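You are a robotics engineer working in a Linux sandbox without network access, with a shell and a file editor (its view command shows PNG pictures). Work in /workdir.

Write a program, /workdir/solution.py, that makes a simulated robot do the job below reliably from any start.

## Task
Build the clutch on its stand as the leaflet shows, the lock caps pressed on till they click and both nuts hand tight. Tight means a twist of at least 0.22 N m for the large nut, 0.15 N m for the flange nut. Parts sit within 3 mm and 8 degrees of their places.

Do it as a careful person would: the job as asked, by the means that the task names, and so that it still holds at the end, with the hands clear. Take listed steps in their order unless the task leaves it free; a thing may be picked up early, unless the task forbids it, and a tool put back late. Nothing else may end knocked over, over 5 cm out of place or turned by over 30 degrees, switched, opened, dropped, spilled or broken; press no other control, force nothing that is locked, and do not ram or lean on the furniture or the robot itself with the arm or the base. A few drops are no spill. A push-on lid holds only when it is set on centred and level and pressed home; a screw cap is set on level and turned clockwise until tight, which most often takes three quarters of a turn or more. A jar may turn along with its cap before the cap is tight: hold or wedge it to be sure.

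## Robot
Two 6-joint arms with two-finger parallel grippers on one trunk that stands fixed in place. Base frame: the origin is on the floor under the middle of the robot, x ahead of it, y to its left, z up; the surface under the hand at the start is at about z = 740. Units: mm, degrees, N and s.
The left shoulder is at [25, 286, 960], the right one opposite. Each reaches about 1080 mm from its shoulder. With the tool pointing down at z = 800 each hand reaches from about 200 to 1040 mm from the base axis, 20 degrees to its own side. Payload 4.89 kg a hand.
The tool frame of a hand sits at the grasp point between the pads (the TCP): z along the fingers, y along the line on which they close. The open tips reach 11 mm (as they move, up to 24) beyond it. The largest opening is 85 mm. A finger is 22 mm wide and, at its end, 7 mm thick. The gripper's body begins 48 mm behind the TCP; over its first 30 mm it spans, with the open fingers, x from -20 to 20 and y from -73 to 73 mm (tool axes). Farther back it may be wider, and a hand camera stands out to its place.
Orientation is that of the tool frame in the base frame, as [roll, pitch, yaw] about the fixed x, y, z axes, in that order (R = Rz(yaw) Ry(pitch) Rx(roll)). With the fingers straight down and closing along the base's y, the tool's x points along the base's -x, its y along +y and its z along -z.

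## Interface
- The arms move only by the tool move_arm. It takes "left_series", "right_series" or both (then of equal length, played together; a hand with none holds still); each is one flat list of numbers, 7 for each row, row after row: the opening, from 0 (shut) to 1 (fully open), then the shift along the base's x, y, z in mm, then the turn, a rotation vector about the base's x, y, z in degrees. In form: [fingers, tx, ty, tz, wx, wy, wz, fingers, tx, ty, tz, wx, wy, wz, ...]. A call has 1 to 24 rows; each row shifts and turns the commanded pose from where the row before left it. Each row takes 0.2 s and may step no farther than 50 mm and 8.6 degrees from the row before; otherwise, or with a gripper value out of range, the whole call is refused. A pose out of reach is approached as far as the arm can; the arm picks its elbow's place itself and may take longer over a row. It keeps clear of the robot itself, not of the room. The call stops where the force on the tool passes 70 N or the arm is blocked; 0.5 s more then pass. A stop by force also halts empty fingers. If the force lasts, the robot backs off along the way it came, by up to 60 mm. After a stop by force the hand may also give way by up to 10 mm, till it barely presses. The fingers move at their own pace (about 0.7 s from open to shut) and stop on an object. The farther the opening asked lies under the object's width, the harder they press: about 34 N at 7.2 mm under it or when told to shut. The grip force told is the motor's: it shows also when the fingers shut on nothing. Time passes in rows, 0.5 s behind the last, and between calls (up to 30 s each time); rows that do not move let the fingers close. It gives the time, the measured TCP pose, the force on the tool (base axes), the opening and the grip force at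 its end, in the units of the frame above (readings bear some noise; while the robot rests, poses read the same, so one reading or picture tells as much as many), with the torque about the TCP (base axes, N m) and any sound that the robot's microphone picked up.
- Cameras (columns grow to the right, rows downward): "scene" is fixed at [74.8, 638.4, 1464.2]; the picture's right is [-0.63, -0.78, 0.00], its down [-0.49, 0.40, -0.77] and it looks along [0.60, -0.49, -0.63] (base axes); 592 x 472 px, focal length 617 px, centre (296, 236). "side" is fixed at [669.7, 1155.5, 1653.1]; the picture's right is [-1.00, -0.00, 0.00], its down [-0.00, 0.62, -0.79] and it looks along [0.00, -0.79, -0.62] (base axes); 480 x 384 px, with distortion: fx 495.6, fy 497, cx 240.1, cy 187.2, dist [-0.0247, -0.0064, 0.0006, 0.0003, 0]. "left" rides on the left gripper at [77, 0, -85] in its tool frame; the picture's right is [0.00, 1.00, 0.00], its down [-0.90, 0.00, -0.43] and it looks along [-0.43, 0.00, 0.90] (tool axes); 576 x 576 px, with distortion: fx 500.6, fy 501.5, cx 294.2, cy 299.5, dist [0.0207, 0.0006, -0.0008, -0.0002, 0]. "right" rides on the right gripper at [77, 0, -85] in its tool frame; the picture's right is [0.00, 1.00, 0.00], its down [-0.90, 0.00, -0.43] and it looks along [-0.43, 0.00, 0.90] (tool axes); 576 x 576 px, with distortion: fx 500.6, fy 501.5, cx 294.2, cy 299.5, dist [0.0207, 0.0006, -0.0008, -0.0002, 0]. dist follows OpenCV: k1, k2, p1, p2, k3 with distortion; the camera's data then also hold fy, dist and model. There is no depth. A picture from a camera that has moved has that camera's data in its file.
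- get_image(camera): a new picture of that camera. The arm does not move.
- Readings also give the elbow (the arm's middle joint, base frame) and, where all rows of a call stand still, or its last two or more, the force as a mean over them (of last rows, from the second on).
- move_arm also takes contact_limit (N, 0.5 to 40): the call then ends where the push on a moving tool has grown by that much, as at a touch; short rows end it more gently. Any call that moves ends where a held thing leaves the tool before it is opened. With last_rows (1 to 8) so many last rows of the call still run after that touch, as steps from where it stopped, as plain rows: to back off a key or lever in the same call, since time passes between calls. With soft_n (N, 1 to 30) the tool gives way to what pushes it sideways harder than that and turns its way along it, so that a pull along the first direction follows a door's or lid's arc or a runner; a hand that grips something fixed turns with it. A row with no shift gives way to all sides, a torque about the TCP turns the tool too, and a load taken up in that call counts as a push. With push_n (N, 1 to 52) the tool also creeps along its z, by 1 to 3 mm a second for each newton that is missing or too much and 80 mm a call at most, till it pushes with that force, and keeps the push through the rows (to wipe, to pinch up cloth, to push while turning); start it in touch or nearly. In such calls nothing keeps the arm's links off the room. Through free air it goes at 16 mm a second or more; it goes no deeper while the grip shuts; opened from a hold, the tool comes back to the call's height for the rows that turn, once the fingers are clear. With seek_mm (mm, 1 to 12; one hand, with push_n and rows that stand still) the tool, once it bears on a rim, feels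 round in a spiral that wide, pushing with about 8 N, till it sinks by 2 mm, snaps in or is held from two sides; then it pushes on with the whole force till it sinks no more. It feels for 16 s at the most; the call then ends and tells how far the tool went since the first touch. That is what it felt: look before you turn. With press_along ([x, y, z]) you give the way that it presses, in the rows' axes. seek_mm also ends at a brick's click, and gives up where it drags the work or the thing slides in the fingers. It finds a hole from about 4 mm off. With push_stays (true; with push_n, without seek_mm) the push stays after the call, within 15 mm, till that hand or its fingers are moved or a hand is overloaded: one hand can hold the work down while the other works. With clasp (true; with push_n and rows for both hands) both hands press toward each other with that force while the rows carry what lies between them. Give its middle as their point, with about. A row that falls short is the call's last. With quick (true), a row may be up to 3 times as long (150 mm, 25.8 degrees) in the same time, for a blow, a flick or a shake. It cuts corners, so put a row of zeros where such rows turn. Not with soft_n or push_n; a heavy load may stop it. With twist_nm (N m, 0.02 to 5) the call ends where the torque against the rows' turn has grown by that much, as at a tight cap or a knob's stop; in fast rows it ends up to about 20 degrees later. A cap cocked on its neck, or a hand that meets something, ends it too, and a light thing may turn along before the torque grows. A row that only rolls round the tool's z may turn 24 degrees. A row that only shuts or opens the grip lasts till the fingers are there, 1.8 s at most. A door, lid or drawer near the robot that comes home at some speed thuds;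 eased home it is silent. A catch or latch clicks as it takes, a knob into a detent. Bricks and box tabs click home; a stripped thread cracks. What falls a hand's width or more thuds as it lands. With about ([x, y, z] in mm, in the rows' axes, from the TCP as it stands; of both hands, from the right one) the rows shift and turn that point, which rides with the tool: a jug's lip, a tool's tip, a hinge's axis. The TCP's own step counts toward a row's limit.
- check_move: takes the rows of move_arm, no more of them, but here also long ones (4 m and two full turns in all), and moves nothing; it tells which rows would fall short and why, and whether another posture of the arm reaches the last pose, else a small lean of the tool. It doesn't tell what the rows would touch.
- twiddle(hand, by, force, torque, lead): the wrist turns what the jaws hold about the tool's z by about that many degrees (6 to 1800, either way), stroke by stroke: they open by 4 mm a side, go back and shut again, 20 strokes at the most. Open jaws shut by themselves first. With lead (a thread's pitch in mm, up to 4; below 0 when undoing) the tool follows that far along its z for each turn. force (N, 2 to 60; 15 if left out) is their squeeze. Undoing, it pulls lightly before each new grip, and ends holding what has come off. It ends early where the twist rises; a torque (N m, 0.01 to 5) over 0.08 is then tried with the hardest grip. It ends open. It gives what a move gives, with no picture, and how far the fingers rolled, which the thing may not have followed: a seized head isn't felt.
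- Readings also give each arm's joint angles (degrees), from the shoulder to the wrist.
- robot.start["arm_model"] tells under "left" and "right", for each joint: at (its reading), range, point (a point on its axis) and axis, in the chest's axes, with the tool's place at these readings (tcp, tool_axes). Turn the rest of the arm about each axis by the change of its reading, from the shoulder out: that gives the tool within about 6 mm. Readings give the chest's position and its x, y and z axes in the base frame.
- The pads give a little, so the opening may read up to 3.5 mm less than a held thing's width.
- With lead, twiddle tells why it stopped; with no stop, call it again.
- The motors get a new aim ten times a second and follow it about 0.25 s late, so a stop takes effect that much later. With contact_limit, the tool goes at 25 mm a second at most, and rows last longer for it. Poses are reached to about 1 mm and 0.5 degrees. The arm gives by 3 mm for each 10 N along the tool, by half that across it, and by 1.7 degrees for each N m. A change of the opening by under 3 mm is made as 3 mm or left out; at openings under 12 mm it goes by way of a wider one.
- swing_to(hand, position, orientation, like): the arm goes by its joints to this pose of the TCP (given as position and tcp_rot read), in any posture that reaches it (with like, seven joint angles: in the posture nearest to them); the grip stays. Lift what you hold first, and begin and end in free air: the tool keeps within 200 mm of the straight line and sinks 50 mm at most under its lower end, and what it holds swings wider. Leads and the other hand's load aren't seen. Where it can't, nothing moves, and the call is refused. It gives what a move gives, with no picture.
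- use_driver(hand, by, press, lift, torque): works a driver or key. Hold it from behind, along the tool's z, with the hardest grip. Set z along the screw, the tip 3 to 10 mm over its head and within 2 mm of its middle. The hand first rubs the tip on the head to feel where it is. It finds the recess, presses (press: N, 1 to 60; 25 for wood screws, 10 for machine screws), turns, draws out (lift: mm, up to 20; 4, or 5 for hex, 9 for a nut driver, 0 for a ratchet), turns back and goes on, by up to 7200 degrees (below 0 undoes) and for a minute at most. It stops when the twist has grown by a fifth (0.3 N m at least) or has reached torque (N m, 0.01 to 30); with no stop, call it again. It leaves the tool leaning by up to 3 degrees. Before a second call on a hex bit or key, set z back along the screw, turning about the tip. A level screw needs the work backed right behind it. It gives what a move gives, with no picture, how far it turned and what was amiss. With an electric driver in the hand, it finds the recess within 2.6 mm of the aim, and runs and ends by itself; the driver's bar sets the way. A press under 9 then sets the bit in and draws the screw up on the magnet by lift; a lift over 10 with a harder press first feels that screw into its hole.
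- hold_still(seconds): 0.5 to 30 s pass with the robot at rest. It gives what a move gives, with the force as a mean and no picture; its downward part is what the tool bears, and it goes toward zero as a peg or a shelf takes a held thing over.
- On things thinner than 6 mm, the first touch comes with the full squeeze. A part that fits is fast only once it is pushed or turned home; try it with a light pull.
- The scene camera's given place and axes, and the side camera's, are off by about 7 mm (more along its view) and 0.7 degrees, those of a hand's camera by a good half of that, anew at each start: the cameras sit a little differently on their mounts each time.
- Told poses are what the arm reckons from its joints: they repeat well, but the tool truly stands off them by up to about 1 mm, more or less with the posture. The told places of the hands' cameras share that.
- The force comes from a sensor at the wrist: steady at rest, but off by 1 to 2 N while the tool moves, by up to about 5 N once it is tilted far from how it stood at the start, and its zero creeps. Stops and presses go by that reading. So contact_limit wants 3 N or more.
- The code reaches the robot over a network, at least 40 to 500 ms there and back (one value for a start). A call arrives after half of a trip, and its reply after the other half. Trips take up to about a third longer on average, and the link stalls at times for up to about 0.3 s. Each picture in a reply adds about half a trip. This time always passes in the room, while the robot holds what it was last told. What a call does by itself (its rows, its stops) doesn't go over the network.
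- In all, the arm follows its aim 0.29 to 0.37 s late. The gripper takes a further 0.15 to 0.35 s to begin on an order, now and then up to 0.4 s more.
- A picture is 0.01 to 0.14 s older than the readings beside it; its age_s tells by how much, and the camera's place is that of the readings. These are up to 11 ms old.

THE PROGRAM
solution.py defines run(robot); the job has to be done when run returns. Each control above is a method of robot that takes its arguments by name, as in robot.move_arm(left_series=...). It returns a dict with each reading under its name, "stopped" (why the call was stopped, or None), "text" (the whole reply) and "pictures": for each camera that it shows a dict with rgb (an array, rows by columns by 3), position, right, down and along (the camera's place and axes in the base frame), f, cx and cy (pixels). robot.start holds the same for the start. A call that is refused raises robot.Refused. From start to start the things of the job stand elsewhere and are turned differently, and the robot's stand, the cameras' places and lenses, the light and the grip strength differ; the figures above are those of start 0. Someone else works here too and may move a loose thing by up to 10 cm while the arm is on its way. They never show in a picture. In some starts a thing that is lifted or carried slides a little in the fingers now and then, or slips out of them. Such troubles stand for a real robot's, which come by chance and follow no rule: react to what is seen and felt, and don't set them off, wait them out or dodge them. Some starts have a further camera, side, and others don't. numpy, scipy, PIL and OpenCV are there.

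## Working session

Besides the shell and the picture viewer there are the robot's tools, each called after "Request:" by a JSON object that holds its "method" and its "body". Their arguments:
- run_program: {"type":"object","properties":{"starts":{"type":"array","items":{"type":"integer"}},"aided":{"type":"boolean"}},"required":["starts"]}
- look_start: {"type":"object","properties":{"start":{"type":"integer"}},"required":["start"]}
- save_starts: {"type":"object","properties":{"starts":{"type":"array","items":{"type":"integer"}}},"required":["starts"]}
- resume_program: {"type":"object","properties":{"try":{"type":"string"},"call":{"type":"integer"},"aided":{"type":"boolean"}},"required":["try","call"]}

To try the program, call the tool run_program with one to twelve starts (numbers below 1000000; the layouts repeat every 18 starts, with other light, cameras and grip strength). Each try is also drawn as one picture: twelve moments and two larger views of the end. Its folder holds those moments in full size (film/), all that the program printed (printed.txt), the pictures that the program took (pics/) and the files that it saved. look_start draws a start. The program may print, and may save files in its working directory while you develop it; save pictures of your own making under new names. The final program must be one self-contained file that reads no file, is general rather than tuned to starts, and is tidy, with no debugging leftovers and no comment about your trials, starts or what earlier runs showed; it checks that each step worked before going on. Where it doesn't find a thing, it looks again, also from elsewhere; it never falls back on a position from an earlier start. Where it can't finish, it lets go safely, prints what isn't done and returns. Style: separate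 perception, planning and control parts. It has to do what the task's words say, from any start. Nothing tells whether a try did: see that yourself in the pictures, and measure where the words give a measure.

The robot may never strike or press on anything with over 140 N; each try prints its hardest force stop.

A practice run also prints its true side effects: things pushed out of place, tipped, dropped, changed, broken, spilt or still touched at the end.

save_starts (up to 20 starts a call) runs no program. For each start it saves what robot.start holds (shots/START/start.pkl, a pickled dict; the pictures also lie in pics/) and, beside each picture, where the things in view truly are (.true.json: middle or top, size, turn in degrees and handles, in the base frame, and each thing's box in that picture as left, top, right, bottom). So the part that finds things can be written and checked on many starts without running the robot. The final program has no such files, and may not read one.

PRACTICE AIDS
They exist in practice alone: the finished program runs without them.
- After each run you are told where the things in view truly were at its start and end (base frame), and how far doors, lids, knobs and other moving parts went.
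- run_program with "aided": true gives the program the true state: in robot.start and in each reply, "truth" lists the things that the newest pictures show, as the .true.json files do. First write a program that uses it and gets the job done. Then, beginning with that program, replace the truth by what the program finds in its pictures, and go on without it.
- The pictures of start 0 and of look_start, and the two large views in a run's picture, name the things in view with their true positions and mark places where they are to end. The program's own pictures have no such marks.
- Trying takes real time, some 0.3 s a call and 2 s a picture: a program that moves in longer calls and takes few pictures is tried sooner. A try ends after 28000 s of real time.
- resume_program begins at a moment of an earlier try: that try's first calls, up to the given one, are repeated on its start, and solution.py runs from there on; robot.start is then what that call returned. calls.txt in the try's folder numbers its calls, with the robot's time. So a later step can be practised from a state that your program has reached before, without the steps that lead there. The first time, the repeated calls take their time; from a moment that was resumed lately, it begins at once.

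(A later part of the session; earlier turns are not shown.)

```bash
cd /workdir; ls; ls src dev; wc -l src/*; cat dev/build.py dev/hook.py
```

```text
data
dev
old
pics
runs
shots
solution.py
src
start0
view
dev:
ba.py
base0.py
build.py
c0.py
draw.py
ed.py
hard.py
hook.py
last.sh
lg.sh
lib.py
m0.py
mont.py
mosaic0.py
mount0.pkl
ph.py
py
showlog.py
sv.py
t1.py
t_find.py
t_hold.py
t_plan.py
truth.py
x1.py
x2.py
x3.py
x4.py
x5.py

src:
00_head.py
10_geometry.py
20_shapes.py
22_parts.py
24_steps.py
30_vision.py
32_finding.py
40_reach.py
42_planner.py
50_control.py
52_skills.py
60_job.py
    15 src/00_head.py
   108 src/10_geometry.py
   306 src/20_shapes.py
   175 src/22_parts.py
    41 src/24_steps.py
   242 src/30_vision.py
   311 src/32_finding.py
    72 src/40_reach.py
   293 src/42_planner.py
    89 src/50_control.py
   212 src/52_skills.py
   255 src/60_job.py
  2119 total
import glob,sys,os
def text(upto='99'):
    return '\n\n'.join(open(f).read().rstrip('\n')+'\n' for f in sorted(glob.glob('/workdir/src/*.py')) if os.path.basename(f)[:2]<=upto)
if __name__=='__main__':
    t=text()
    for f in sys.argv[1:]: t+='\n\n'+open(f).read()
    open('/workdir/solution.py','w').write(t); compile(t,'solution.py','exec'); print(len(t.splitlines()),'lines')
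import pickle,time,os,sys,functools,io
np.set_printoptions(precision=2,suppress=True,linewidth=220)
_T0=time.time();_N=dict(call=0,pic=0,clock=0);_V=[]
def log(*a):
    with open('log.txt','a') as f: f.write('%4.0f %4.0f c%d '%(time.time()-_T0,_N['clock'],_N['call'])+' '.join(map(str,a))+'\n')
_print=print
class _Abort(BaseException): pass
def print(*a):
    log('>>',*a);s=str(a[0])
    if s.startswith('done'): _N['bad']=0;return
    _print(*a);_N['bad']=_N.get('bad',0)+1
    if _N['bad']>PATIENCE: raise _Abort()
PATIENCE=3
def say(b): return '%s c(%.1f %.1f %.2f) yaw %.1f tilt %.1f s %.2f'%(b.kind.name,*b.centre,b.pose.yaw,b.pose.tilt,b.score) if b else 'None'
_KINDS={k.name:k for k in (*PARTS,*BOARDS,STAND,FINGER)}
def _b(b): return (b.kind.name,b.pose.p,b.pose.R,b.score)
def _B(t): return Body(_KINDS[t[0]],Pose(t[1],t[2]),t[3])
def _after(cls,name):
    def deco(g):
        f=getattr(cls,name)
        @functools.wraps(f)
        def w(self,*a,**k):
            r=f(self,*a,**k);g(self,r,*a,**k);return r
        setattr(cls,name,w)
    return deco
class _Rob:
    def __init__(s,r): s.r=r;s.start=r.start;s.Refused=r.Refused
    def get_image(s,**k): _N['call']+=1;return s.r.get_image(**k)
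    def move_arm(s,**k): _N['call']+=1;r=s.r.move_arm(**k);_N['clock']=r['clock'];s.last=r;return r
@_after(Arm,'_send')
def _(a,r,rows,**k):
    rep=a.robot.last
    if a.stopped or rep.get('heard') or 'push_n' in k or sys._getframe(3).f_code.co_name=='tighten':
        log('   send',{x:v for x,v in k.items() if x!='press_along'},'p',a.tool.p,'roll %.1f'%a.reach.posture(a.tool).roll,'F',a.force,'T',a.torque,'w',a.width,(a.stopped or '')[:100],{x:v for x,v in rep.items() if not x.startswith(('left','right','chest','stopped')) and x not in('text','clock','truth','pictures')} or '')
@_after(Arm,'look')
def _(a,v):
    v.n=_N['call'];j=_N.get('job');sc=j.scene;w=j.workers[a.side]
    pickle.dump(dict(jpg=cv2.imencode('.png',v.rgb)[1],lens=(v.focal,v.middle,v.distortion),pose=(v.pose.p,v.pose.R),tool=(a.tool.p,a.tool.R),width=a.width,mat=a.mat,side=a.side,why=[sys._getframe(i).f_code.co_name for i in(2,3)],
        held=w.held and _b(w.held),scene=sc and [[_b(b) for b in L] for L in(sc.built,sc.boards,sc.loose)]),open('v%03d.pkl'%v.n,'wb'))
_rec=Scene.recognise
def _r(s,kind,centre,views,hints=()):
    b=_rec(s,kind,centre,views,hints)
    if hints: log('  rec',[v.n for v in views],say(b),'d',b.centre-hints[0].centre,'gap %.1f'%(b.skin[:,2]-s.ground(b.centre[None])[0]).min());pickle.dump(([v.n for v in views],_b(b),centre,[_b(h) for h in hints]),open('r%03d.pkl'%views[0].n,'wb'))
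    return b
Scene.recognise=_r
@_after(Job,'find_board')
def _(j,r,w,way): log('board',say(j.scene.boards[-1]),'mount',w.arm.mount.p,'offset',w.arm.offset,'bias',w.arm.bias,'\n'+'; '.join('%s %.2f'%(b.kind.name,b.score) for b in j.scene.loose))
_take=Worker.take
def _t(w,g):
    log('  take',g.part.kind.name,'w %.0f gap %d cost %.1f spare %.1f lean %.0f yaw %.0f'%(g.width,g.gap,g.cost,g.spare,180-g.tool.tilt,yaw_and_lean(g.tool)[0]),'held',g.held.centre);_take(w,g)
@_after(Arm,'grip')
def _(a,r,o):
    if sys._getframe(2).f_code.co_name=='take': log('  grip %.1f -> %.1f'%(o,a.width),a.tool.p,a.force)
Worker.take=_t
_mh=Worker.measure_hold
def _m(w,v,**k):
    a=w.held;_mh(w,v,**k);b=w.held;log('  hold',v.n,'s %.2f'%b.score,'moved',b.centre-a.centre,turn_vector(b.pose.R@a.pose.R.T),'w',w.arm.width);pickle.dump(([v.n],_b(w.load)),open('r%03d.pkl'%v.n,'wb'))
Worker.measure_hold=_m
_tc=Scene.track_clutch
def _c(s,v,o=()):
    a=s.frame();_tc(s,v,o);b=s.frame();log('  track',(b.p-a.p)[:2],'%.2f'%(b.yaw-a.yaw))
Scene.track_clutch=_c
@_after(Worker,'insert')
def _(w,r,step,tw): log('  inserted',w.load.pose.p-(w.scene.frame(step.host)@step.seat).p,'F',w.arm.force)
def _save(j):
    S=dict(scene=[[_b(b) for b in L] for L in(j.scene.built,j.scene.boards,j.scene.loose)],level=j.scene.level,todo=len(j.to_do),side=j.worker.arm.side,
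      arms={k:(w.arm.bias,w.arm.offset,(w.arm.mount.p,w.arm.mount.R),(w.arm.rig.p,w.arm.rig.R),w.arm.mat,w.arm.opening,w.arm.step_axes) for k,w in j.workers.items()},call=_N['call'])
    pickle.dump(S,open('s%02d.pkl'%(len(STEPS)-len(j.to_do)),'wb'));log('STEP',len(STEPS)-len(j.to_do),j.to_do[0].kind.name)
_co=Job.carry_out
def _o(j,step):
    _save(j)
    if len(STEPS)-len(j.to_do)>=UNTIL: raise Unfinished('enough')
    _co(j,step)
Job.carry_out=_o
RESUME=None;UNTIL=99
def run(robot):
    if RESUME: robot.start['pictures']=pickle.load(open('/workdir/shots/0/start.pkl','rb'))['pictures']
    j=_N['job']=Job(_Rob(robot))
    if RESUME:
        S=pickle.load(open('/workdir/runs/'+RESUME,'rb'));sc=j.scene=Scene(_B(S['scene'][0][0]));sc.level=S['level'];sc.built,sc.boards,sc.loose=[[_B(t) for t in L] for L in S['scene']]
        j.to_do=j.to_do[-S['todo']:];j.worker=j.workers[S['side']];j.get_to_know_the_bench=lambda:None;_N['call']=S['call']
        for k,w in j.workers.items():
            a=w.arm;a.bias,a.offset,m,r,a.mat,a.opening,a.step_axes=S['arms'][k];a.mount=Pose(*m);a.rig=Pose(*r);a._take(robot.start);w.planner.scene=sc
    try: j.run()
    except _Abort: _print('aborted')
    log('END',time.strftime('%H:%M:%S'))
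```

```bash
cd /workdir; cat src/00_head.py src/10_geometry.py src/20_shapes.py src/22_parts.py src/24_steps.py
```

```text
"""Builds the centrifugal clutch on its stand in the order of the leaflet.

Parts of this file: geometry, models of the parts, perception, planning, control, and the job.
Lengths are in mm, angles in degrees, forces in N.
"""
from contextlib import suppress
from dataclasses import dataclass, field
from functools import cache, cached_property
from itertools import chain, combinations, islice, product

import cv2
import numpy as np
from scipy import ndimage
from scipy.optimize import least_squares, linprog
from scipy.spatial.transform import Rotation
# ======================================================================================
# Geometry
# ======================================================================================

X, Y, Z = np.eye(3)


def length(v):
    return np.linalg.norm(v, axis=-1)


def unit(v):
    v = np.asarray(v, float)
    return v / np.maximum(length(v)[..., None], 1e-9)


def dot(a, b):
    return np.sum(a * b, axis=-1)


def turn(vector):
    """The rotation matrix of a rotation vector."""
    return cv2.Rodrigues(np.radians(np.asarray(vector, float)))[0]


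def turn_vector(matrix):
    return Rotation.from_matrix(matrix).as_rotvec(degrees=True)


def swing(a, b):
    """The shortest rotation vector that takes direction a to direction b."""
    axis = np.cross(a, b)
    return unit(axis) * np.degrees(np.arctan2(length(axis), dot(a, b)))


def polar(radius, angle, z=0.0):
    angle = np.radians(angle)
    return np.stack(np.broadcast_arrays(radius * np.cos(angle), radius * np.sin(angle), z), -1)


def bearing(v):
    return np.degrees(np.arctan2(v[1], v[0]))


def wrap(angle, period=360.0):
    return (angle + period / 2) % period - period / 2


def flat(v):
    return np.asarray(v, float) * (1, 1, 0)


def grid(low, high, step, z=0.0):
    """Points a step apart over a level rectangle."""
    x, y = np.meshgrid(np.arange(low[0], high[0], step), np.arange(low[1], high[1], step), indexing="ij")
    return np.stack([x.ravel(), y.ravel(), np.full(x.size, z)], 1)


def inside(outline, points):
    """How far each point lies inside the outline, seen from above; below 0 if it lies outside."""
    corners = np.array(outline[:, :2], np.float32)
    return np.array([cv2.pointPolygonTest(corners, (float(x), float(y)), True) for x, y, _ in points])


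def hull(points):
    return points[cv2.convexHull(np.array(points[:, :2], np.float32), returnPoints=False).ravel()]


class Pose:
    """A place p and an orientation R; `pose @ x` maps points or another pose."""

    def __init__(self, p=(0, 0, 0), R=None):
        self.p = np.array(p, float)
        self.R = np.eye(3) if R is None else R

    def __matmul__(self, other):
        if isinstance(other, Pose):
            return Pose(self @ other.p, self.R @ other.R)
        return np.asarray(other, float) @ self.R.T + self.p

    def inverse(self):
        return Pose(-self.p @ self.R, self.R.T)

    def local(self, points):
        return (points - self.p) @ self.R

    def moved(self, shift):
        return Pose(self.p + shift, self.R)

    def turned(self, vector, about):
        R = turn(vector)
        return Pose(about + R @ (self.p - about), R @ self.R)

    @property
    def axis(self):
        return self.R[:, 2]

    @property
    def yaw(self):
        return bearing(turn(swing(self.axis, Z)) @ self.R[:, 0])

    @property
    def tilt(self):
        return np.degrees(np.arccos(np.clip(self.R[2, 2], -1, 1)))


def upright(p, yaw=0.0):
    return Pose(p, turn(Z * yaw))
# ======================================================================================
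# Models: shapes with edges to look for and a body that hides and hinders
# ======================================================================================

class Shape:
    """A rigid body, built up of turned and extruded pieces."""

    def __init__(self, spacing=1.0, cell=0.25):
        self.spacing, self.cell = spacing, cell
        self._creases = []      # point, tangent, normals of the two faces, hollow, weight
        self._tubes = []        # point on the axis, tangent, radius, weight
        self._fills = []        # functions that give the lowest and highest z over x, y
        self._bores = []
        self._skin = []

    def _angles(self, radius):
        count = int(np.clip(2 * np.pi * radius / self.spacing, 12, 120))
        return np.arange(count) * 360 / count

    def _along(self, a, b, spacing=None):
        count = max(1, round(length(b - a) / (spacing or self.spacing)))
        return a + (b - a) * ((np.arange(count) + 0.5) / count)[:, None]

    def _crease(self, points, tangent, one, other, hollow=False, weight=1.0):
        columns = np.broadcast_arrays(points, tangent, one, other)
        self._creases.append(np.hstack([*columns, np.tile([hollow, weight], (len(points), 1))]))

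    def _tube(self, points, tangent, radius, weight=1.0):
        columns = np.broadcast_arrays(points, tangent)
        self._tubes.append(np.hstack([*columns, np.tile([radius, weight], (len(points), 1))]))

    def lathe(self, profile, at=(0, 0, 0)):
        """Adds a turned piece: corners (r, z, weight of that edge), outward, up and inward."""
        at, profile = np.array(at, float), np.array(profile, float)
        corners = profile[:, :2]
        ahead = np.roll(corners, -1, 0)
        for k, (r, z, weight) in enumerate(profile):
            into, out = unit(corners[k] - corners[k - 1]), unit(ahead[k] - corners[k])
            angles = self._angles(r)
            if weight > 0:
                self._crease(at + polar(r, angles, z), polar(1, angles + 90),
                             polar(into[1], angles, -into[0]), polar(out[1], angles, -out[0]),
                             into[0] * out[1] < into[1] * out[0], weight)
            if out[1] > 0.999 and ahead[k, 1] - z > 2.5:
                self._tube(self._along(at + Z * z, at + Z * ahead[k, 1]), Z, r)
            for ring_r, ring_z in [corners[k], *self._along(corners[k], ahead[k], 3.0)]:
                self._skin.append(at + polar(ring_r, self._angles(ring_r), ring_z))

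        def fill(x, y):
            r = np.hypot(x - at[0], y - at[1])
            low, high = np.full(r.shape, np.inf), np.full(r.shape, -np.inf)
            for (r0, z0), (r1, z1) in zip(corners, ahead):
                if r0 != r1:
                    over = (r >= min(r0, r1)) & (r <= max(r0, r1))
                    z = at[2] + z0 + (r[over] - r0) * (z1 - z0) / (r1 - r0)
                    low[over], high[over] = np.minimum(low[over], z), np.maximum(high[over], z)
            return low, high

        self._fills.append(fill)
        return self

    def prism(self, outline, low, high, foot=0.5):
        """Adds a piece with upright sides over an anticlockwise outline."""
        outline = flat(outline)
        for before, a, b in zip(np.roll(outline, 1, 0), outline, np.roll(outline, -1, 0)):
            points, tangent = self._along(a, b), unit(b - a)
            side, last_side = np.cross(tangent, Z), np.cross(unit(a - before), Z)
            self._crease(points + Z * high, tangent, side, Z)
            self._crease(points + Z * low, tangent, side, -Z, weight=foot)
            if side @ last_side < 0.7:
                self._crease(self._along(a + Z * low, a + Z * high), Z, side, last_side, weight=foot)
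            for z in np.linspace(low, high, 2 + int((high - low) / 4)):
                self._skin.append(np.vstack([a, points]) + Z * z)
        face = grid(outline.min(0), outline.max(0), max(3.0, self.spacing))
        self._skin.append(face[inside(outline, face) > 0] + Z * high)

        def fill(x, y):
            mask = np.zeros(x.shape, np.uint8)
            cells = (outline[:, 1::-1] - (y[0, 0], x[0, 0])) / self.cell
            cv2.fillPoly(mask, [np.round(cells).astype(np.int32)], 1)
            return np.where(mask, low, np.inf), np.where(mask, high, -np.inf)

        self._fills.append(fill)
        return self

    def bore(self, at, radius, low, high, weight=1.0, foot=0.3):
        """Drills a hole through all pieces."""
        angles = self._angles(radius)
        for z, face, share in ((high, Z, 1.0), (low, -Z, foot)):
            self._crease(flat(at) + polar(radius, angles, z), polar(1, angles + 90),
                         polar(-1, angles), face, weight=weight * share)
        self._bores.append((at[0], at[1], radius))
        return self

    def wire(self, path, radius, weight=1.0):
        """Adds a round rod along a level path."""
        pieces = [(self._along(a, b), unit(b - a)) for a, b in zip(path[:-1], path[1:])]
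        for points, tangent in pieces:
            self._tube(points, tangent, radius, weight)
            self._skin += [points + turn(tangent * a) @ Z * radius for a in range(0, 360, 30)]

        def fill(x, y):
            gap = np.full(x.shape, np.inf)
            for a, b in zip(path[:-1], path[1:]):
                tx, ty, _ = unit(b - a)
                run, off = (x - a[0]) * tx + (y - a[1]) * ty, (y - a[1]) * tx - (x - a[0]) * ty
                beside = (run > -self.cell) & (run < length(b - a) + self.cell)
                gap = np.where(beside, np.minimum(gap, abs(off)), gap)
            half = np.where(gap < radius, np.sqrt(np.maximum(radius ** 2 - gap ** 2, 0)), -np.inf)
            return path[0][2] - half, path[0][2] + half

        self._fills.append(fill)
        return self

    @cached_property
    def creases(self):
        rows = np.vstack(self._creases + [np.zeros((0, 14))])
        return rows[rows[:, 13] > 0]

    @cached_property
    def tubes(self):
        return np.vstack(self._tubes + [np.zeros((0, 8))])

    @cached_property
    def skin(self):
        """Points spread over the surface."""
        return np.unique(np.round(np.vstack(self._skin), 2), axis=0)

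    @cached_property
    def box(self):
        return np.array([self.skin.min(0), self.skin.max(0)])

    @cached_property
    def centre(self):
        return self.box.mean(0)

    @cached_property
    def radius(self):
        return length(self.skin - self.centre).max()

    @cached_property
    def _spans(self):
        """The lowest and highest z of the slightly shrunken body over a grid."""
        x, y = np.meshgrid(*(np.arange(a - 1, b + 1, self.cell) for a, b in self.box.T[:2]),
                           indexing="ij")
        low, high = np.full(x.shape, np.inf, np.float32), np.full(x.shape, -np.inf, np.float32)
        for fill in self._fills:
            piece_low, piece_high = fill(x, y)
            low[:], high[:] = np.minimum(low, piece_low), np.maximum(high, piece_high)
        for at_x, at_y, radius in self._bores:
            high[np.hypot(x - at_x, y - at_y) < radius] = -np.inf
        return ndimage.maximum_filter(low, 3) + 0.2, ndimage.minimum_filter(high, 3) - 0.2

    def span(self, points):
        """The lowest and highest z of the body over each point."""
        low, high = self._spans
        cells = np.round((points[..., :2] - self.box[0, :2] + 1) / self.cell).astype(int)
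        i, j = (np.clip(cells[..., k], 0, low.shape[k] - 1) for k in (0, 1))
        return low[i, j], high[i, j]

    def contains(self, points):
        low, high = self.span(points)
        return (points[..., 2] > low) & (points[..., 2] < high)

    @cached_property
    def core(self):
        """Points spread through the inside."""
        points = np.random.default_rng(0).uniform(*self.box, (2000, 3))
        return points[self.contains(points)][:400]

    def hides(self, points, eye):
        """Which of the points the body hides from the eye."""
        rays = unit(eye - points)
        walls = (self.box[:, None] - points) / np.where(abs(rays) < 1e-9, 1e-9, rays)
        enter, leave = np.maximum(walls.min(0).max(1), 0.4), walls.max(0).min(1)
        hidden = enter < leave
        if hidden.any():
            steps = enter[hidden, None] + (leave - enter)[hidden, None] * np.linspace(0, 1, 32) ** 1.5
            way = points[hidden, None] + rays[hidden, None] * steps[..., None]
            hidden[hidden] = self.contains(way).any(1)
        return hidden

    def edges(self, eye):
        """Points, tangents and weights of the edges that show from the eye."""
        creases, tubes = self.creases, self.tubes
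        sight = unit(eye - creases[:, :3])
        one, other = dot(sight, creases[:, 6:9]) > 0.03, dot(sight, creases[:, 9:12]) > 0.03
        creases = creases[np.where(creases[:, 12] > 0, one & other, one | other)]
        toward = eye - tubes[:, :3]
        toward -= tubes[:, 3:6] * dot(toward, tubes[:, 3:6])[:, None]
        aslant = length(toward) > tubes[:, 6] + 0.12 * length(eye - tubes[:, :3])
        tubes, toward = tubes[aslant], toward[aslant]
        sine = tubes[:, 6:7] / length(toward)[:, None]
        middle = tubes[:, :3] + unit(toward) * sine * tubes[:, 6:7]
        aside = np.cross(tubes[:, 3:6], unit(toward)) * np.sqrt(1 - sine ** 2) * tubes[:, 6:7]
        points = np.vstack([creases[:, :3], middle + aside, middle - aside])
        tangents = np.vstack([creases[:, 3:6], tubes[:, 3:6], tubes[:, 3:6]])
        weights = np.concatenate([creases[:, 13], tubes[:, 7], tubes[:, 7]])
        weights = weights * length(np.cross(tangents, unit(eye - points)))
        shown = ~self.hides(points, eye)
        return points[shown], tangents[shown], weights[shown]


class Group(Shape):
    """Bodies that move as one."""

    def __init__(self, members):
        super().__init__()
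        self.members = list(members)
        self._skin = [member.skin for member in members]

    def hides(self, points, eye):
        return np.any([member.hides(points, eye) for member in self.members], 0)

    def edges(self, eye):
        found = []
        for member in self.members:
            points, tangents, weights = member.shape.edges(member.pose.local(eye))
            found.append((member.pose @ points, tangents @ member.pose.R.T, weights))
        points, tangents, weights = (np.concatenate(column) for column in zip(*found))
        shown = ~self.hides(points, eye)
        return points[shown], tangents[shown], weights[shown]


@dataclass
class Grip:
    """Where a part may be held between the pads."""
    at: np.ndarray      # midway between the faces that the pads hold
    across: np.ndarray  # the direction in which the fingers close
    width: float
    depth: float = 4.5  # how far the tips should reach beyond `at`
    least: float = 2.0  # and how far they must
    play: float = 8.0   # how far `at` may lie off the middle of the pads
    cost: float = 0.0


@dataclass(eq=False)
class Kind:
    name: str
    shape: Shape
    colour: str = ""
    count: int = 1
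    period: int = 360           # of its symmetry about z; 0 if it is round
    reversible: bool = False    # the same either way up
    rests: tuple = (0,)         # turns about x in which it may lie
    grips: tuple = ()
    squeeze: float = 10.0       # how far under its width the fingers are told to close


@dataclass(eq=False)
class Body:
    """A thing of some kind at a pose. `score` tells how well pictures bore it out, `weight` on how many edges."""
    kind: Kind
    pose: Pose
    score: float = 0.0
    weight: float = np.inf

    @property
    def evidence(self):
        return (self.score - 0.4) * self.weight

    @property
    def shape(self):
        return self.kind.shape

    @property
    def centre(self):
        return self.pose @ self.shape.centre

    @cached_property
    def skin(self):
        return self.pose @ self.shape.skin

    def at(self, pose):
        return Body(self.kind, pose, self.score, self.weight)

    def tidied(self):
        """The same body, described the right way up and, if it is round, with its y level."""
        R = self.pose.R @ turn(X * 180) if self.kind.reversible and self.pose.tilt > 90 else self.pose.R
        if self.kind.period == 0:
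            R = turn(Z * bearing(R[:, 2])) @ turn(Y * Pose(R=R).tilt)
        return self.at(centred(self.kind, self.centre, R).pose)

    def contains(self, points):
        return self.shape.contains(self.pose.local(points))

    def hides(self, points, eye):
        return self.shape.hides(self.pose.local(points), self.pose.local(eye))

    def near(self, other, gap=0.0):
        return length(self.centre - other.centre) < self.shape.radius + other.shape.radius + gap

    def clashes(self, other):
        """Whether the two claim much the same space."""
        return self.near(other) and any(a.contains(b.pose @ b.shape.core).mean() > 0.25
                                        for a, b in ((self, other), (other, self)))

    def covers(self, other):
        """Whether the other would catch on this body if it were lifted."""
        points = self.skin + polar(1.2, np.arange(0, 360, 90))[:, None]
        overlaps = [other.contains(points - Z * lift).sum() for lift in range(0, 22, 3) if self.near(other)]
        return bool(overlaps) and max(overlaps) > 2 * overlaps[0] + 5


def centred(kind, centre, R):
    return Body(kind, Pose(centre, R) @ Pose(-kind.shape.centre))
# ======================================================================================
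# Models: the parts of the clutch, each upright with its underside at z = 0
# ======================================================================================

THIRDS = (0, 120, 240)
PIVOT_CIRCLE, PIVOT_ANGLE = 43.5, 43.0
DAMPER_CIRCLE = 43.1
SHOE_ANGLE = 82.5
POST_CIRCLE, POST_ANGLE = 31.6, 23.45


def tube_profile(inner, outer, height):
    return [(inner, 0, 0.2), (outer, 0, 0.3), (outer, height, 1.3), (inner, height, 1.3)]


def hexagon(across_flats):
    return polar(across_flats / np.sqrt(3), np.arange(0, 360, 60))


def sector(inner, outer, first, last):
    angles = np.linspace(first, last, 1 + round((last - first) / 4))
    return np.vstack([polar(outer, angles), polar(inner, angles[::-1])])


def stand_shape():
    return Shape(2.0).lathe([
        (0, 0, 0), (75, 0, 0.3), (75, 17, 1), (71, 21, 0.5), (24, 21, 0.5), (24, 34, 1), (13.5, 34, 0.3),
        (13.5, 46.5, 0), (12.75, 47.3, 0.5), (6, 47.3, 0.3), (6, 92.3, 0), (4.8, 93.5, 1), (0, 93.5, 0)])


def plate_shape():
    shape = Shape(1.5).lathe([(14, 0, 0.3), (54, 0, 0.5), (54, 2.7, 0), (53.7, 3, 1), (14.75, 3, 0.5), (14, 2.3, 0)])
    for third in THIRDS:
        shape.lathe([(0, 0, 0), (4.5, 0, 0.5), (4.5, 15.7, 0.5), (3, 15.7, 0), (3, 24.5, 0), (2.3, 25.2, 0.5),
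                     (0, 25.2, 0)], polar(PIVOT_CIRCLE, PIVOT_ANGLE + third, 3))
        shape.lathe([(0, 0, 0), (2.5, 0, 0.5), (2.5, 11, 0.5), (2, 11.5, 0), (0, 11.5, 0)],
                    polar(DAMPER_CIRCLE, third, 3))
    return shape


def shoe_shape():
    shape = Shape(1.5).prism(sector(26, 52, -52, 52), 0, 16)
    shape.prism(sector(52, 55, -20, 50), 1, 15)
    shape.bore(polar(PIVOT_CIRCLE, PIVOT_ANGLE - SHOE_ANGLE), 4.95, 0, 16, weight=2, foot=0)
    shape.bore(polar(DAMPER_CIRCLE, 120 - SHOE_ANGLE), 6.55, 0, 16, weight=2, foot=0)
    for angle in (-POST_ANGLE, POST_ANGLE):
        shape.lathe([(0, 0, 0), (3.6, 0, 0.3), (3.6, 4.4, 0.7), (1.8, 4.4, 0), (1.8, 9, 0), (0.9, 10.2, 0),
                     (0, 10.2, 0)], polar(POST_CIRCLE, angle, 16))
    return shape


def spring_shape():
    """Lies along x, with its axis at z = 0."""
    shape = Shape(1.0).wire(np.array([-12.5 * X, 12.5 * X]), 4.5)
    for end in (-1, 1):
        shape.wire(end * (18.8 * X + polar(3.5, np.linspace(-165, 165, 23))), 0.7)
    return shape


def ring_shape():
    shape = Shape(1.5).lathe([(37.2, 0, 0.5), (52.5, 0, 0.7), (52.5, 10, 1), (51, 10, 0.2), (51, 2, 0), (37.2, 2, 1)])
    for third in THIRDS:
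        shape.bore(polar(PIVOT_CIRCLE, third), 3.75, 0, 2, weight=2, foot=0.7)
    return shape


def drum_shape():
    shape = Shape(2.0).lathe([(6.4, 31, 0), (56, 31, 0), (57, 0, 0), (58.9, 0, 0.5), (58.9, 31, 0), (58.15, 33.1, 1),
                              (13, 34, 0.2), (13, 44.5, 2), (7.1, 44.5, 1), (6.4, 43.7, 1)])
    for angle in range(0, 360, 60):
        shape.bore(polar(34, angle), 6.8, 31, 33.7, weight=0.7, foot=0)
    return shape


def flange_nut_shape():
    shape = Shape().lathe([(0, 0, 0), (12, 0, 0.5), (12, 2, 0.7), (0, 2, 0)])
    return shape.prism(hexagon(18.8), 2, 13, foot=0.2).bore((0, 0, 0), 6.4, 0, 13)


def damper_shape():
    return Shape().lathe([(2.65, 0.8, 0.7), (3.35, 0, 0.4), (5, 0, 0.4), (6, 1, 1), (6, 11, 1), (5, 12, 0.4),
                          (3.35, 12, 0.4), (2.65, 11.2, 0.7)])


def cap_shape():
    return Shape().lathe([(3.3, 0, 1.5), (6, 0, 1), (6, 7.2, 0), (5.6, 8, 1.1), (0, 8, 0), (0, 7, 0), (3.3, 7, 0)])


def board_shape(pegs):
    shape = Shape(4.0, 0.5).prism(BOARD_CORNERS, 0, 8.6)
    for _, x, y, *steps in pegs:
        profile = [(0, 0, 0)]
        for radius, top in steps:
            profile += [(radius, profile[-1][1], 0.3), (radius, top, 0.5)]
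        shape.lathe(profile + [(0, profile[-1][1], 0)], (x, y, 8.8))
    return shape


def finger_shape():
    """Its tip is at z = 0, its pad at y = 0; a margin is included."""
    shape = Shape(3.0)
    for half, thick, low, high in ((12, 8, -6, 1), (12, 15, -38, -4), (20, 36, -80, -36)):
        shape.prism(np.array([(-half, -0.3, 0), (half, -0.3, 0), (half, thick, 0), (-half, thick, 0)]), low, high)
    return shape


def grips_around(z, width, depth, least, bearings=range(0, 180, 15)):
    return [Grip(Z * z, polar(1, across), width, depth, least) for across in bearings]


def grip_by_ends(height):
    return [Grip(Z * height / 2, Z, height, cost=2)]


FLATS = (30, 90, 150)
BOARD_HALF = np.array([155.0, 139.5, 0])
BOARD_CORNERS = np.array([(-1, -1, 0), (1, -1, 0), (1, 1, 0), (-1, 1, 0)]) * BOARD_HALF
LABEL_MIDDLE, LABEL_HALF = np.array([-149.0, 0, 9]), np.array([4.0, 55, 10])

STAND = Kind("stand", stand_shape(), "blue", period=0)
PLATE = Kind("drive plate", plate_shape(), "yellow", period=120,
             grips=[Grip(polar(PIVOT_CIRCLE, PIVOT_ANGLE + third, 11), polar(1, PIVOT_ANGLE + third), 9, 6, 3, 0)
                    for third in THIRDS])
LARGE_NUT = Kind("large nut", Shape(1.5).prism(hexagon(38.8), 0, 10).bore((0, 0, 0), 14.4, 0, 10), "grey",
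                 period=60, reversible=True, grips=grips_around(5, 38.8, 2.5, -1, FLATS))
DAMPER = Kind("damper", damper_shape(), "red", 3, period=0, reversible=True, rests=(0, 90),
              grips=grips_around(6, 12, 3, -1) + grip_by_ends(12), squeeze=5)
SHOE = Kind("shoe", shoe_shape(), "grey", 3, grips=[Grip(polar(39.3, 0, 8), X, 31.4, -2.5, -4, 0)])
SPRING = Kind("spring", spring_shape(), "yellow", 3, period=180, reversible=True, rests=(0, 60), squeeze=4.5,
              grips=[Grip(Z * 0, Y, 9, 3.5, 2, 15, cost=1)]
              + [Grip(Z * 0, polar(1, skew), 8.4 + polar(37.6, skew)[0], 3.5, 2, 9.1 - polar(18.8, abs(skew))[1], abs(skew) / 6)
                 for skew in range(-16, 17, 4)])
RING = Kind("retaining ring", ring_shape(), "grey", period=120,
            grips=[Grip(polar(51, angle, 5), polar(1, angle), 2.5, 1.5, -1, 0, abs(wrap(angle - 60, 120)) / 20)
                   for third in THIRDS for angle in (third + 35, third + 60, third + 85)])
CAP = Kind("lock cap", cap_shape(), "grey", 3, period=0, rests=(0, 90, 180),
           grips=grips_around(4, 12, 0.7, -0.3) + grip_by_ends(8), squeeze=4.3)
SPACER = Kind("spacer", Shape().lathe(tube_profile(6.3, 10, 14)), "yellow", period=0, reversible=True,
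              rests=(0, 90), grips=grips_around(7, 20, 2, -3) + grip_by_ends(14))
DRUM = Kind("drum", drum_shape(), "grey", period=60, grips=grips_around(39, 26, 3.5, 1.5))
WASHER = Kind("washer", Shape().lathe(tube_profile(6.3, 13, 3)), "grey", period=0, reversible=True,
              grips=grips_around(1.5, 26, 3, 0.2), squeeze=4.5)
FLANGE_NUT = Kind("flange nut", flange_nut_shape(), "yellow", period=60, rests=(0, 100, 180),
                  grips=grips_around(7.5, 18.8, 3.5, -1.5, FLATS) + grip_by_ends(13))
PARTS = (DRUM, PLATE, RING, SHOE, LARGE_NUT, SPRING, FLANGE_NUT, WASHER, SPACER, DAMPER, CAP)

# The pegs of each board: the part that belongs there, x, y, and the radius and top of each step.
PEGS = {"drum parts board": [(PLATE, 82, -72, (20, 14), (13, 17.5)), (LARGE_NUT, -25, -40, (13, 4)),
                             (SPACER, -25, -105, (5, 4)), (FLANGE_NUT, -100, -105, (5, 4)),
                             (WASHER, -100, -40, (8, 11), (5, 13.5))],
        "shoe parts board": [peg for y in (-80, 5, 90) for peg in (
            (DAMPER, -5.5, y, (2.2, 3)), (CAP, -112.5, y, (2.8, 2)),
            (SPRING, -60, y - 18.8, (3.6, 9), (1.8, 13)), (SPRING, -60, y + 18.8, (3.6, 9), (1.8, 13)))]}
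BOARDS = [Kind(name, board_shape(pegs), "wood") for name, pegs in PEGS.items()]
FINGER = Kind("finger", finger_shape())
FULL_OPENING = 85.0


def home_of(kind):
    """The board on or near which a part is laid out: the parts that come in threes belong to the shoes."""
    return BOARDS[kind.count == 3]


def quarters(board):
    return board.pose @ (0.55 * BOARD_CORNERS)


def tip_reach(width):
    """How far the finger tips reach beyond the TCP at an opening."""
    return np.sqrt(57.5 ** 2 - (width / 2 - 5.7) ** 2) - 33.0


def finger_bodies(tool, width):
    return [Body(FINGER, tool @ upright((0, 0, 0), yaw) @ Pose((0, width / 2, tip_reach(width))))
            for yaw in (0, 180)]
# ======================================================================================
# Models: the steps of the leaflet
# ======================================================================================

@dataclass(eq=False)
class Step:
    """A part and its seat. Heights count from that seat."""
    kind: Kind
    host: Kind                  # the seat is given from the foot of this one's axis
    seat: Pose
    lead: float                 # the height at which the part meets its pin or shaft
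    slack: float                # the height from which it may be let go
    thread: float = 0.0         # the height from which it is screwed down
    torque: float = 0.0         # in N m, to which it is tightened
    press: np.ndarray = None    # where the part may be pressed home
    click: bool = False         # whether it has to be
    rolls: tuple = (0,)         # turns about its x with which it may go on

    def misfit(self, part, seat):
        """How far any point of the part is from its place."""
        yaw, period = part.pose.yaw - seat.yaw, part.kind.period
        if self.host is PLATE and period:
            yaw -= wrap(yaw, period)
        return length(part.skin - seat @ upright((0, 0, 0), yaw) @ part.shape.skin).max()


STEPS = [
    Step(PLATE, STAND, Pose(Z * 34.2), 59.5, 8),
    Step(LARGE_NUT, STAND, Pose(Z * 37.3), 56.5, 11.5, thread=8.3, torque=0.33),
    *(Step(DAMPER, PLATE, Pose(polar(DAMPER_CIRCLE, third, 37.3)), 11.5, 6, press=Z * 12) for third in THIRDS),
    *(Step(SHOE, PLATE, upright(Z * 37.4, SHOE_ANGLE + third), 25.2, 11, press=polar(43, 0, 16)) for third in THIRDS),
    *(Step(SPRING, PLATE, upright(polar(25.4, SHOE_ANGLE + 60 + third, 58.7), SHOE_ANGLE + 150 + third), 5.5, 3,
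           rolls=(0, -10, 10)) for third in THIRDS),
    Step(RING, PLATE, upright(Z * 54.2, PIVOT_ANGLE), 8.3, 4.5),
    *(Step(CAP, PLATE, Pose(polar(PIVOT_CIRCLE, PIVOT_ANGLE + third, 56.5)), 6.0, 5.1, press=Z * 8, click=True)
      for third in THIRDS),
    Step(SPACER, STAND, Pose(Z * 47.5), 46, 25),
    Step(DRUM, STAND, upright(Z * 35.7, 37), 28, 6),
    Step(WASHER, STAND, Pose(Z * 80.8), 12.7, 6),
    Step(FLANGE_NUT, STAND, Pose(Z * 84.0), 9.5, 10.5, thread=8.0, torque=0.24),
]
```

```bash
cd /workdir; cat src/30_vision.py
```

```text
# ======================================================================================
# Perception: pictures, and the fit of a shape's edges to them
# ======================================================================================

# Logarithms of red and blue over green: of the bench's mat, roughly, and of other things against the mat.
MAT_TINT = np.array([-0.27, -0.16])
TINTS = {"mat": (0, 0), "wood": (0.43, -0.16), "grey": (0.28, 0.12), "yellow": (0.39, -0.39), "red": (1.05, 0.05),
         "blue": (-0.02, 0.43)}


class View:
    """A picture with its camera's lens and pose; `mount` corrects the pose that was told."""

    def __init__(self, picture, told, mount, fingers=(), mat=MAT_TINT):
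        self.rgb = np.asarray(picture["rgb"], np.uint8)
        self.focal = np.array([picture["f"], picture.get("fy", picture["f"])], float)
        self.middle = np.array([picture["cx"], picture["cy"]], float)
        self.distortion = np.array(picture.get("dist", np.zeros(5)), float)
        self.told, self.pose, self.fingers, self.mat = told, told @ mount, list(fingers), mat

    def project(self, points):
        local = self.pose.local(points)
        x, y = (np.clip(local[..., k] / np.maximum(local[..., 2], 1.0), -2, 2) for k in (0, 1))
        k1, k2, p1, p2, _ = self.distortion
        r2 = x * x + y * y
        gain = 1 + k1 * r2 + k2 * r2 * r2 + 2 * p1 * y + 2 * p2 * x
        return np.stack([x * gain + p2 * r2, y * gain + p1 * r2], -1) * self.focal + self.middle

    def rays(self, pixels):
        ideal = (np.asarray(pixels, float) - self.middle) / self.focal
        xy = cv2.undistortPoints(ideal.reshape(-1, 1, 2), np.eye(3), self.distortion).reshape(ideal.shape)
        return unit(np.concatenate([xy, np.ones_like(xy[..., :1])], -1) @ self.pose.R.T)

    def on_level(self, pixels, z):
        rays = self.rays(pixels)
        return self.pose.p + rays * (z - self.pose.p[2]) / np.minimum(rays[..., 2:], -0.05)

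    def scale(self, point):
        """Pixels for each mm at a point."""
        return self.focal[0] / max(self.pose.local(point)[2], 1.0)

    def shows(self, points, others=(), border=4):
        """Which of the points lie in the picture, hidden neither by the fingers nor by the others."""
        pixels = self.project(points)
        shown = np.all((pixels > border) & (pixels < np.array(self.rgb.shape[1::-1]) - 1 - border), -1)
        for body in [*self.fingers, *others]:
            if shown.any():
                shown[shown] = ~body.hides(points[shown], self.pose.p)
        return shown

    @cached_property
    def tints(self):
        logs = np.log(cv2.GaussianBlur(self.rgb.astype(np.float32), (0, 0), 0.8) + 2)
        return logs[..., ::2] - logs[..., 1:2]

    @cached_property
    def colours(self):
        """For each named colour the mask of the pixels that come nearest to it."""
        nearest = np.argmin([length(self.tints - np.float32(self.mat + tint)) for tint in TINTS.values()], 0)
        return {name: np.uint8(nearest == k) for k, name in enumerate(TINTS)}

    def mat_tint(self):
        """The tint that the mat has in this camera."""
        tints, mat = self.tints[::4, ::4].reshape(-1, 2), self.mat
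        for spread in (0.25, 0.15, 0.1):
            mat = np.median(np.vstack([mat, tints[length(tints - mat) < spread]]), 0)
        return mat

    def coloured(self, points, colour):
        return sample(self.colours[colour], self.project(points)[None], cv2.INTER_NEAREST)[0]

    @cached_property
    def slopes(self):
        smooth = cv2.GaussianBlur(self.rgb.astype(np.float32), (0, 0), 0.7)
        return cv2.Scharr(smooth, -1, 1, 0) / 32, cv2.Scharr(smooth, -1, 0, 1) / 32

    @cached_property
    def grain(self):
        """The slope that an edge must have to stand out."""
        gx, gy = self.slopes
        return 1.5 + 1.5 * float(np.median(np.sqrt(dot(gx, gx) + dot(gy, gy))[::4, ::4]))

    @cached_property
    def directions(self):
        """For each pixel the doubled angle of its slope, as a complex number that is 1 long on an edge."""
        gx, gy = self.slopes
        xx, yy, xy = dot(gx, gx), dot(gy, gy), dot(gx, gy)
        return ((xx - yy + 2j * xy) / (xx + yy + self.grain ** 2)).astype(np.complex64)


def sample(image, pixels, mode=cv2.INTER_LINEAR):
    pixels = pixels.astype(np.float32)
    return cv2.remap(image, pixels[..., 0], pixels[..., 1], mode, borderMode=cv2.BORDER_REPLICATE)


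class Outline:
    """The edges of a body that should show in a view."""

    def __init__(self, view, body, others=()):
        points, tangents, weights = body.shape.edges(body.pose.local(view.pose.p))
        shown = view.shows(body.pose @ points, others)
        self.view, self.others, self.whole = view, others, weights.sum()
        self.points, self.tangents, self.weights = points[shown], tangents[shown], weights[shown]

    def drawn(self, pose):
        """Pixels of the edge points, and the normals of the edges there."""
        pixels = self.view.project(pose @ self.points)
        ahead = self.view.project(pose @ (self.points + 0.1 * self.tangents)) - pixels
        return pixels, unit(ahead[:, ::-1] * (1, -1))

    def match(self, pose, reach):
        """For each edge point the offset in pixels to the likeliest edge in the picture, and its clarity."""
        pixels, normals = self.drawn(pose)
        steps = np.arange(-np.ceil(reach) - 0.5, np.ceil(reach) + 0.6, 0.5)
        line = pixels[:, None] + normals[:, None] * steps[:, None]
        gx, gy = (sample(slope, line, cv2.INTER_CUBIC) for slope in self.view.slopes)
        nx, ny = normals[:, 0, None, None], normals[:, 1, None, None]
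        across, along = length(gx * nx + gy * ny), length(gx * ny - gy * nx)
        clarity = (across ** 2 / (across ** 2 + 3 * along ** 2 + self.view.grain ** 2))[:, 1:-1]
        before, here, after = across[:, :-2], across[:, 1:-1], across[:, 2:]
        clarity = clarity * ((here >= before) & (here > after))
        best = np.argmax(clarity * here ** 0.3 * np.exp(-0.7 * (steps[1:-1] / reach) ** 2), 1)
        before, here, after, clarity = (a[np.arange(len(best)), best] for a in (before, here, after, clarity))
        offsets = steps[1 + best] + np.clip(0.25 * (after - before) / np.maximum(2 * here - before - after, 1e-6),
                                            -0.25, 0.25)
        return pixels + normals * offsets[:, None], offsets, clarity

    def planes(self, pose, reach):
        """Normals of the planes through the camera and the matched edges, in pixels for each mm, with weights."""
        found, _, clarity = self.match(pose, reach)
        normals = unit(np.cross(self.tangents @ pose.R.T, self.view.rays(found)))
        gains = self.view.focal[0] / length(pose @ self.points - self.view.pose.p)
        return normals * gains[:, None], self.weights * clarity ** 2

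    def support(self, pose):
        """The weight of the edges that the picture bears out."""
        _, offsets, clarity = self.match(pose, 2.0)
        slack = 0.6 + 0.2 * self.view.scale(pose @ self.points[0])
        return self.weights @ (clarity * np.exp(-0.5 * (offsets / slack) ** 2))


def outlines_of(body, views, others=()):
    others = [other for other in others if other.near(body, 30)]
    outlines = [Outline(view, body, others) for view in views]
    return [o for o in outlines if len(o.points) >= 8 and o.weights.sum() > 0.12 * o.whole]


def judged(body, outlines):
    """The body with its score, from 0 to 1: how much of what should show of it does show, in its colour."""
    if not outlines:
        return Body(body.kind, body.pose)
    borne, whole = sum(o.support(body.pose) for o in outlines), 3.0 + sum(o.weights.sum() for o in outlines)
    if body.kind.colour:
        core = body.pose @ body.shape.core
        shown = [(o.view, core[o.view.shows(core, o.others)]) for o in outlines]
        hits = np.concatenate([[1]] + [view.coloured(points, body.kind.colour) for view, points in shown if len(points)])
        borne *= min(1.0, 2 * hits.mean())
    return Body(body.kind, body.pose, borne / whole, whole)


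@dataclass
class Belief:
    """A pose with its spread along and about three axes, from which a fit may depart at a cost."""
    pose: Pose
    shift: tuple = (30, 30, 30)
    twist: tuple = (30, 30, 30)
    axes: np.ndarray = field(default_factory=lambda: np.eye(3))

    def rows(self, pose, centre):
        gain = np.kron(np.eye(2), self.axes.T) / np.array([*self.shift, *self.twist], float)[:, None]
        return gain, gain @ np.r_[pose @ centre - self.pose @ centre, turn_vector(pose.R @ self.pose.R.T)]


def fit(body, views, others=(), belief=None, reaches=(6, 4, 2.5, 1.5)):
    """Moves the body till its edges lie on those in the views."""
    pose, centre = body.pose, body.shape.centre
    belief = belief or Belief(pose)
    outlines, drawn = outlines_of(body, views, others), pose
    for reach in reaches:
        if not outlines:
            break
        normals, weights = (np.concatenate(a) for a in zip(*(o.planes(pose, reach) for o in outlines)))
        points = np.vstack([o.points for o in outlines])
        eyes = np.vstack([np.tile(o.view.pose.p, (len(o.points), 1)) for o in outlines])
        for softness in (0.8, 0.5, 0.35, 0.35):
            placed, pivot = pose @ points, pose @ centre
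            misses = dot(normals, placed - eyes)
            slopes = np.hstack([normals, np.radians(np.cross(placed - pivot, normals))])
            weighted = slopes.T * (0.5 * weights / (1 + (misses / (softness * reach)) ** 2))
            gain, departure = belief.rows(pose, centre)
            step = -np.linalg.solve(weighted @ slopes + gain.T @ gain, weighted @ misses + gain.T @ departure)
            pose = pose.turned(step[3:], pivot).moved(step[:3])
        if length(pose @ centre - drawn @ centre) + length(turn_vector(pose.R @ drawn.R.T)) / 2 > 1:
            outlines, drawn = outlines_of(body.at(pose), views, others), pose
    return judged(body.at(pose), outlines)


def slide(body, view, span, others=()):
    """Shifts the body on its level, by up to span, to where its edges agree best with one view."""
    outline = Outline(view, body, others)
    if len(outline.points) < 8:
        return Body(body.kind, body.pose, 0.0)
    pixels, normals = outline.drawn(body.pose)
    thin = slice(None, None, 1 + len(pixels) // 250)
    pixels, normals, weights = np.round(pixels[thin]).astype(int), normals[thin], outline.weights[thin]
    reach = int(np.ceil(span * view.scale(body.centre)))
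    field_ = np.pad(view.directions, reach)
    total = np.zeros((2 * reach + 1,) * 2, np.complex64)
    for (u, v), factor in zip(pixels, (weights * (normals[:, 0] - 1j * normals[:, 1]) ** 2).astype(np.complex64)):
        total += factor * field_[v:v + 2 * reach + 1, u:u + 2 * reach + 1]
    v, u = np.unravel_index(np.argmax(total.real), total.shape)
    goal = view.on_level(view.project(body.centre) + (u - reach, v - reach), body.centre[2])
    return Body(body.kind, body.pose.moved(goal - body.centre), total.real[v, u] / (3.0 + weights.sum()))


def calibrate(views, stand):
    """Finds the correction of a hand camera's pose, and the stand's place, from views of the stand."""
    matches = []
    for view in views:
        near = slide(stand, view, 14)
        alone = fit(near, [view], belief=Belief(near.pose, (8, 8, 8), (1, 1, 1)), reaches=(12, 8, 5, 3, 2, 1.5))
        if alone.score > 0.3:
            outline = Outline(view, alone)
            normals, weights = outline.planes(alone.pose, 1.5)
            matches.append((view.told, outline.points, normals @ view.pose.R * np.sqrt(weights)[:, None]))
    if len(matches) < 4:
        return None

    def misses(x):
        mount = Pose(x[:3], turn(x[3:6]))
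        rows = [dot(normals, (told @ mount).local(points + x[6:])) for told, points, normals in matches]
        return np.concatenate(rows + [x[:3] / 8, x[3:6]])

    x = np.r_[np.zeros(6), stand.pose.p]
    x = least_squares(misses, x).x
    x = least_squares(misses, x, loss="soft_l1", f_scale=0.5).x
    return Pose(x[:3], turn(x[3:6])), Body(STAND, Pose(x[6:]))


def told_pose(picture):
    axes = np.stack([picture["right"], picture["down"], picture["along"]], 1)
    return Pose(picture["position"], Rotation.from_matrix(axes).as_matrix())
```

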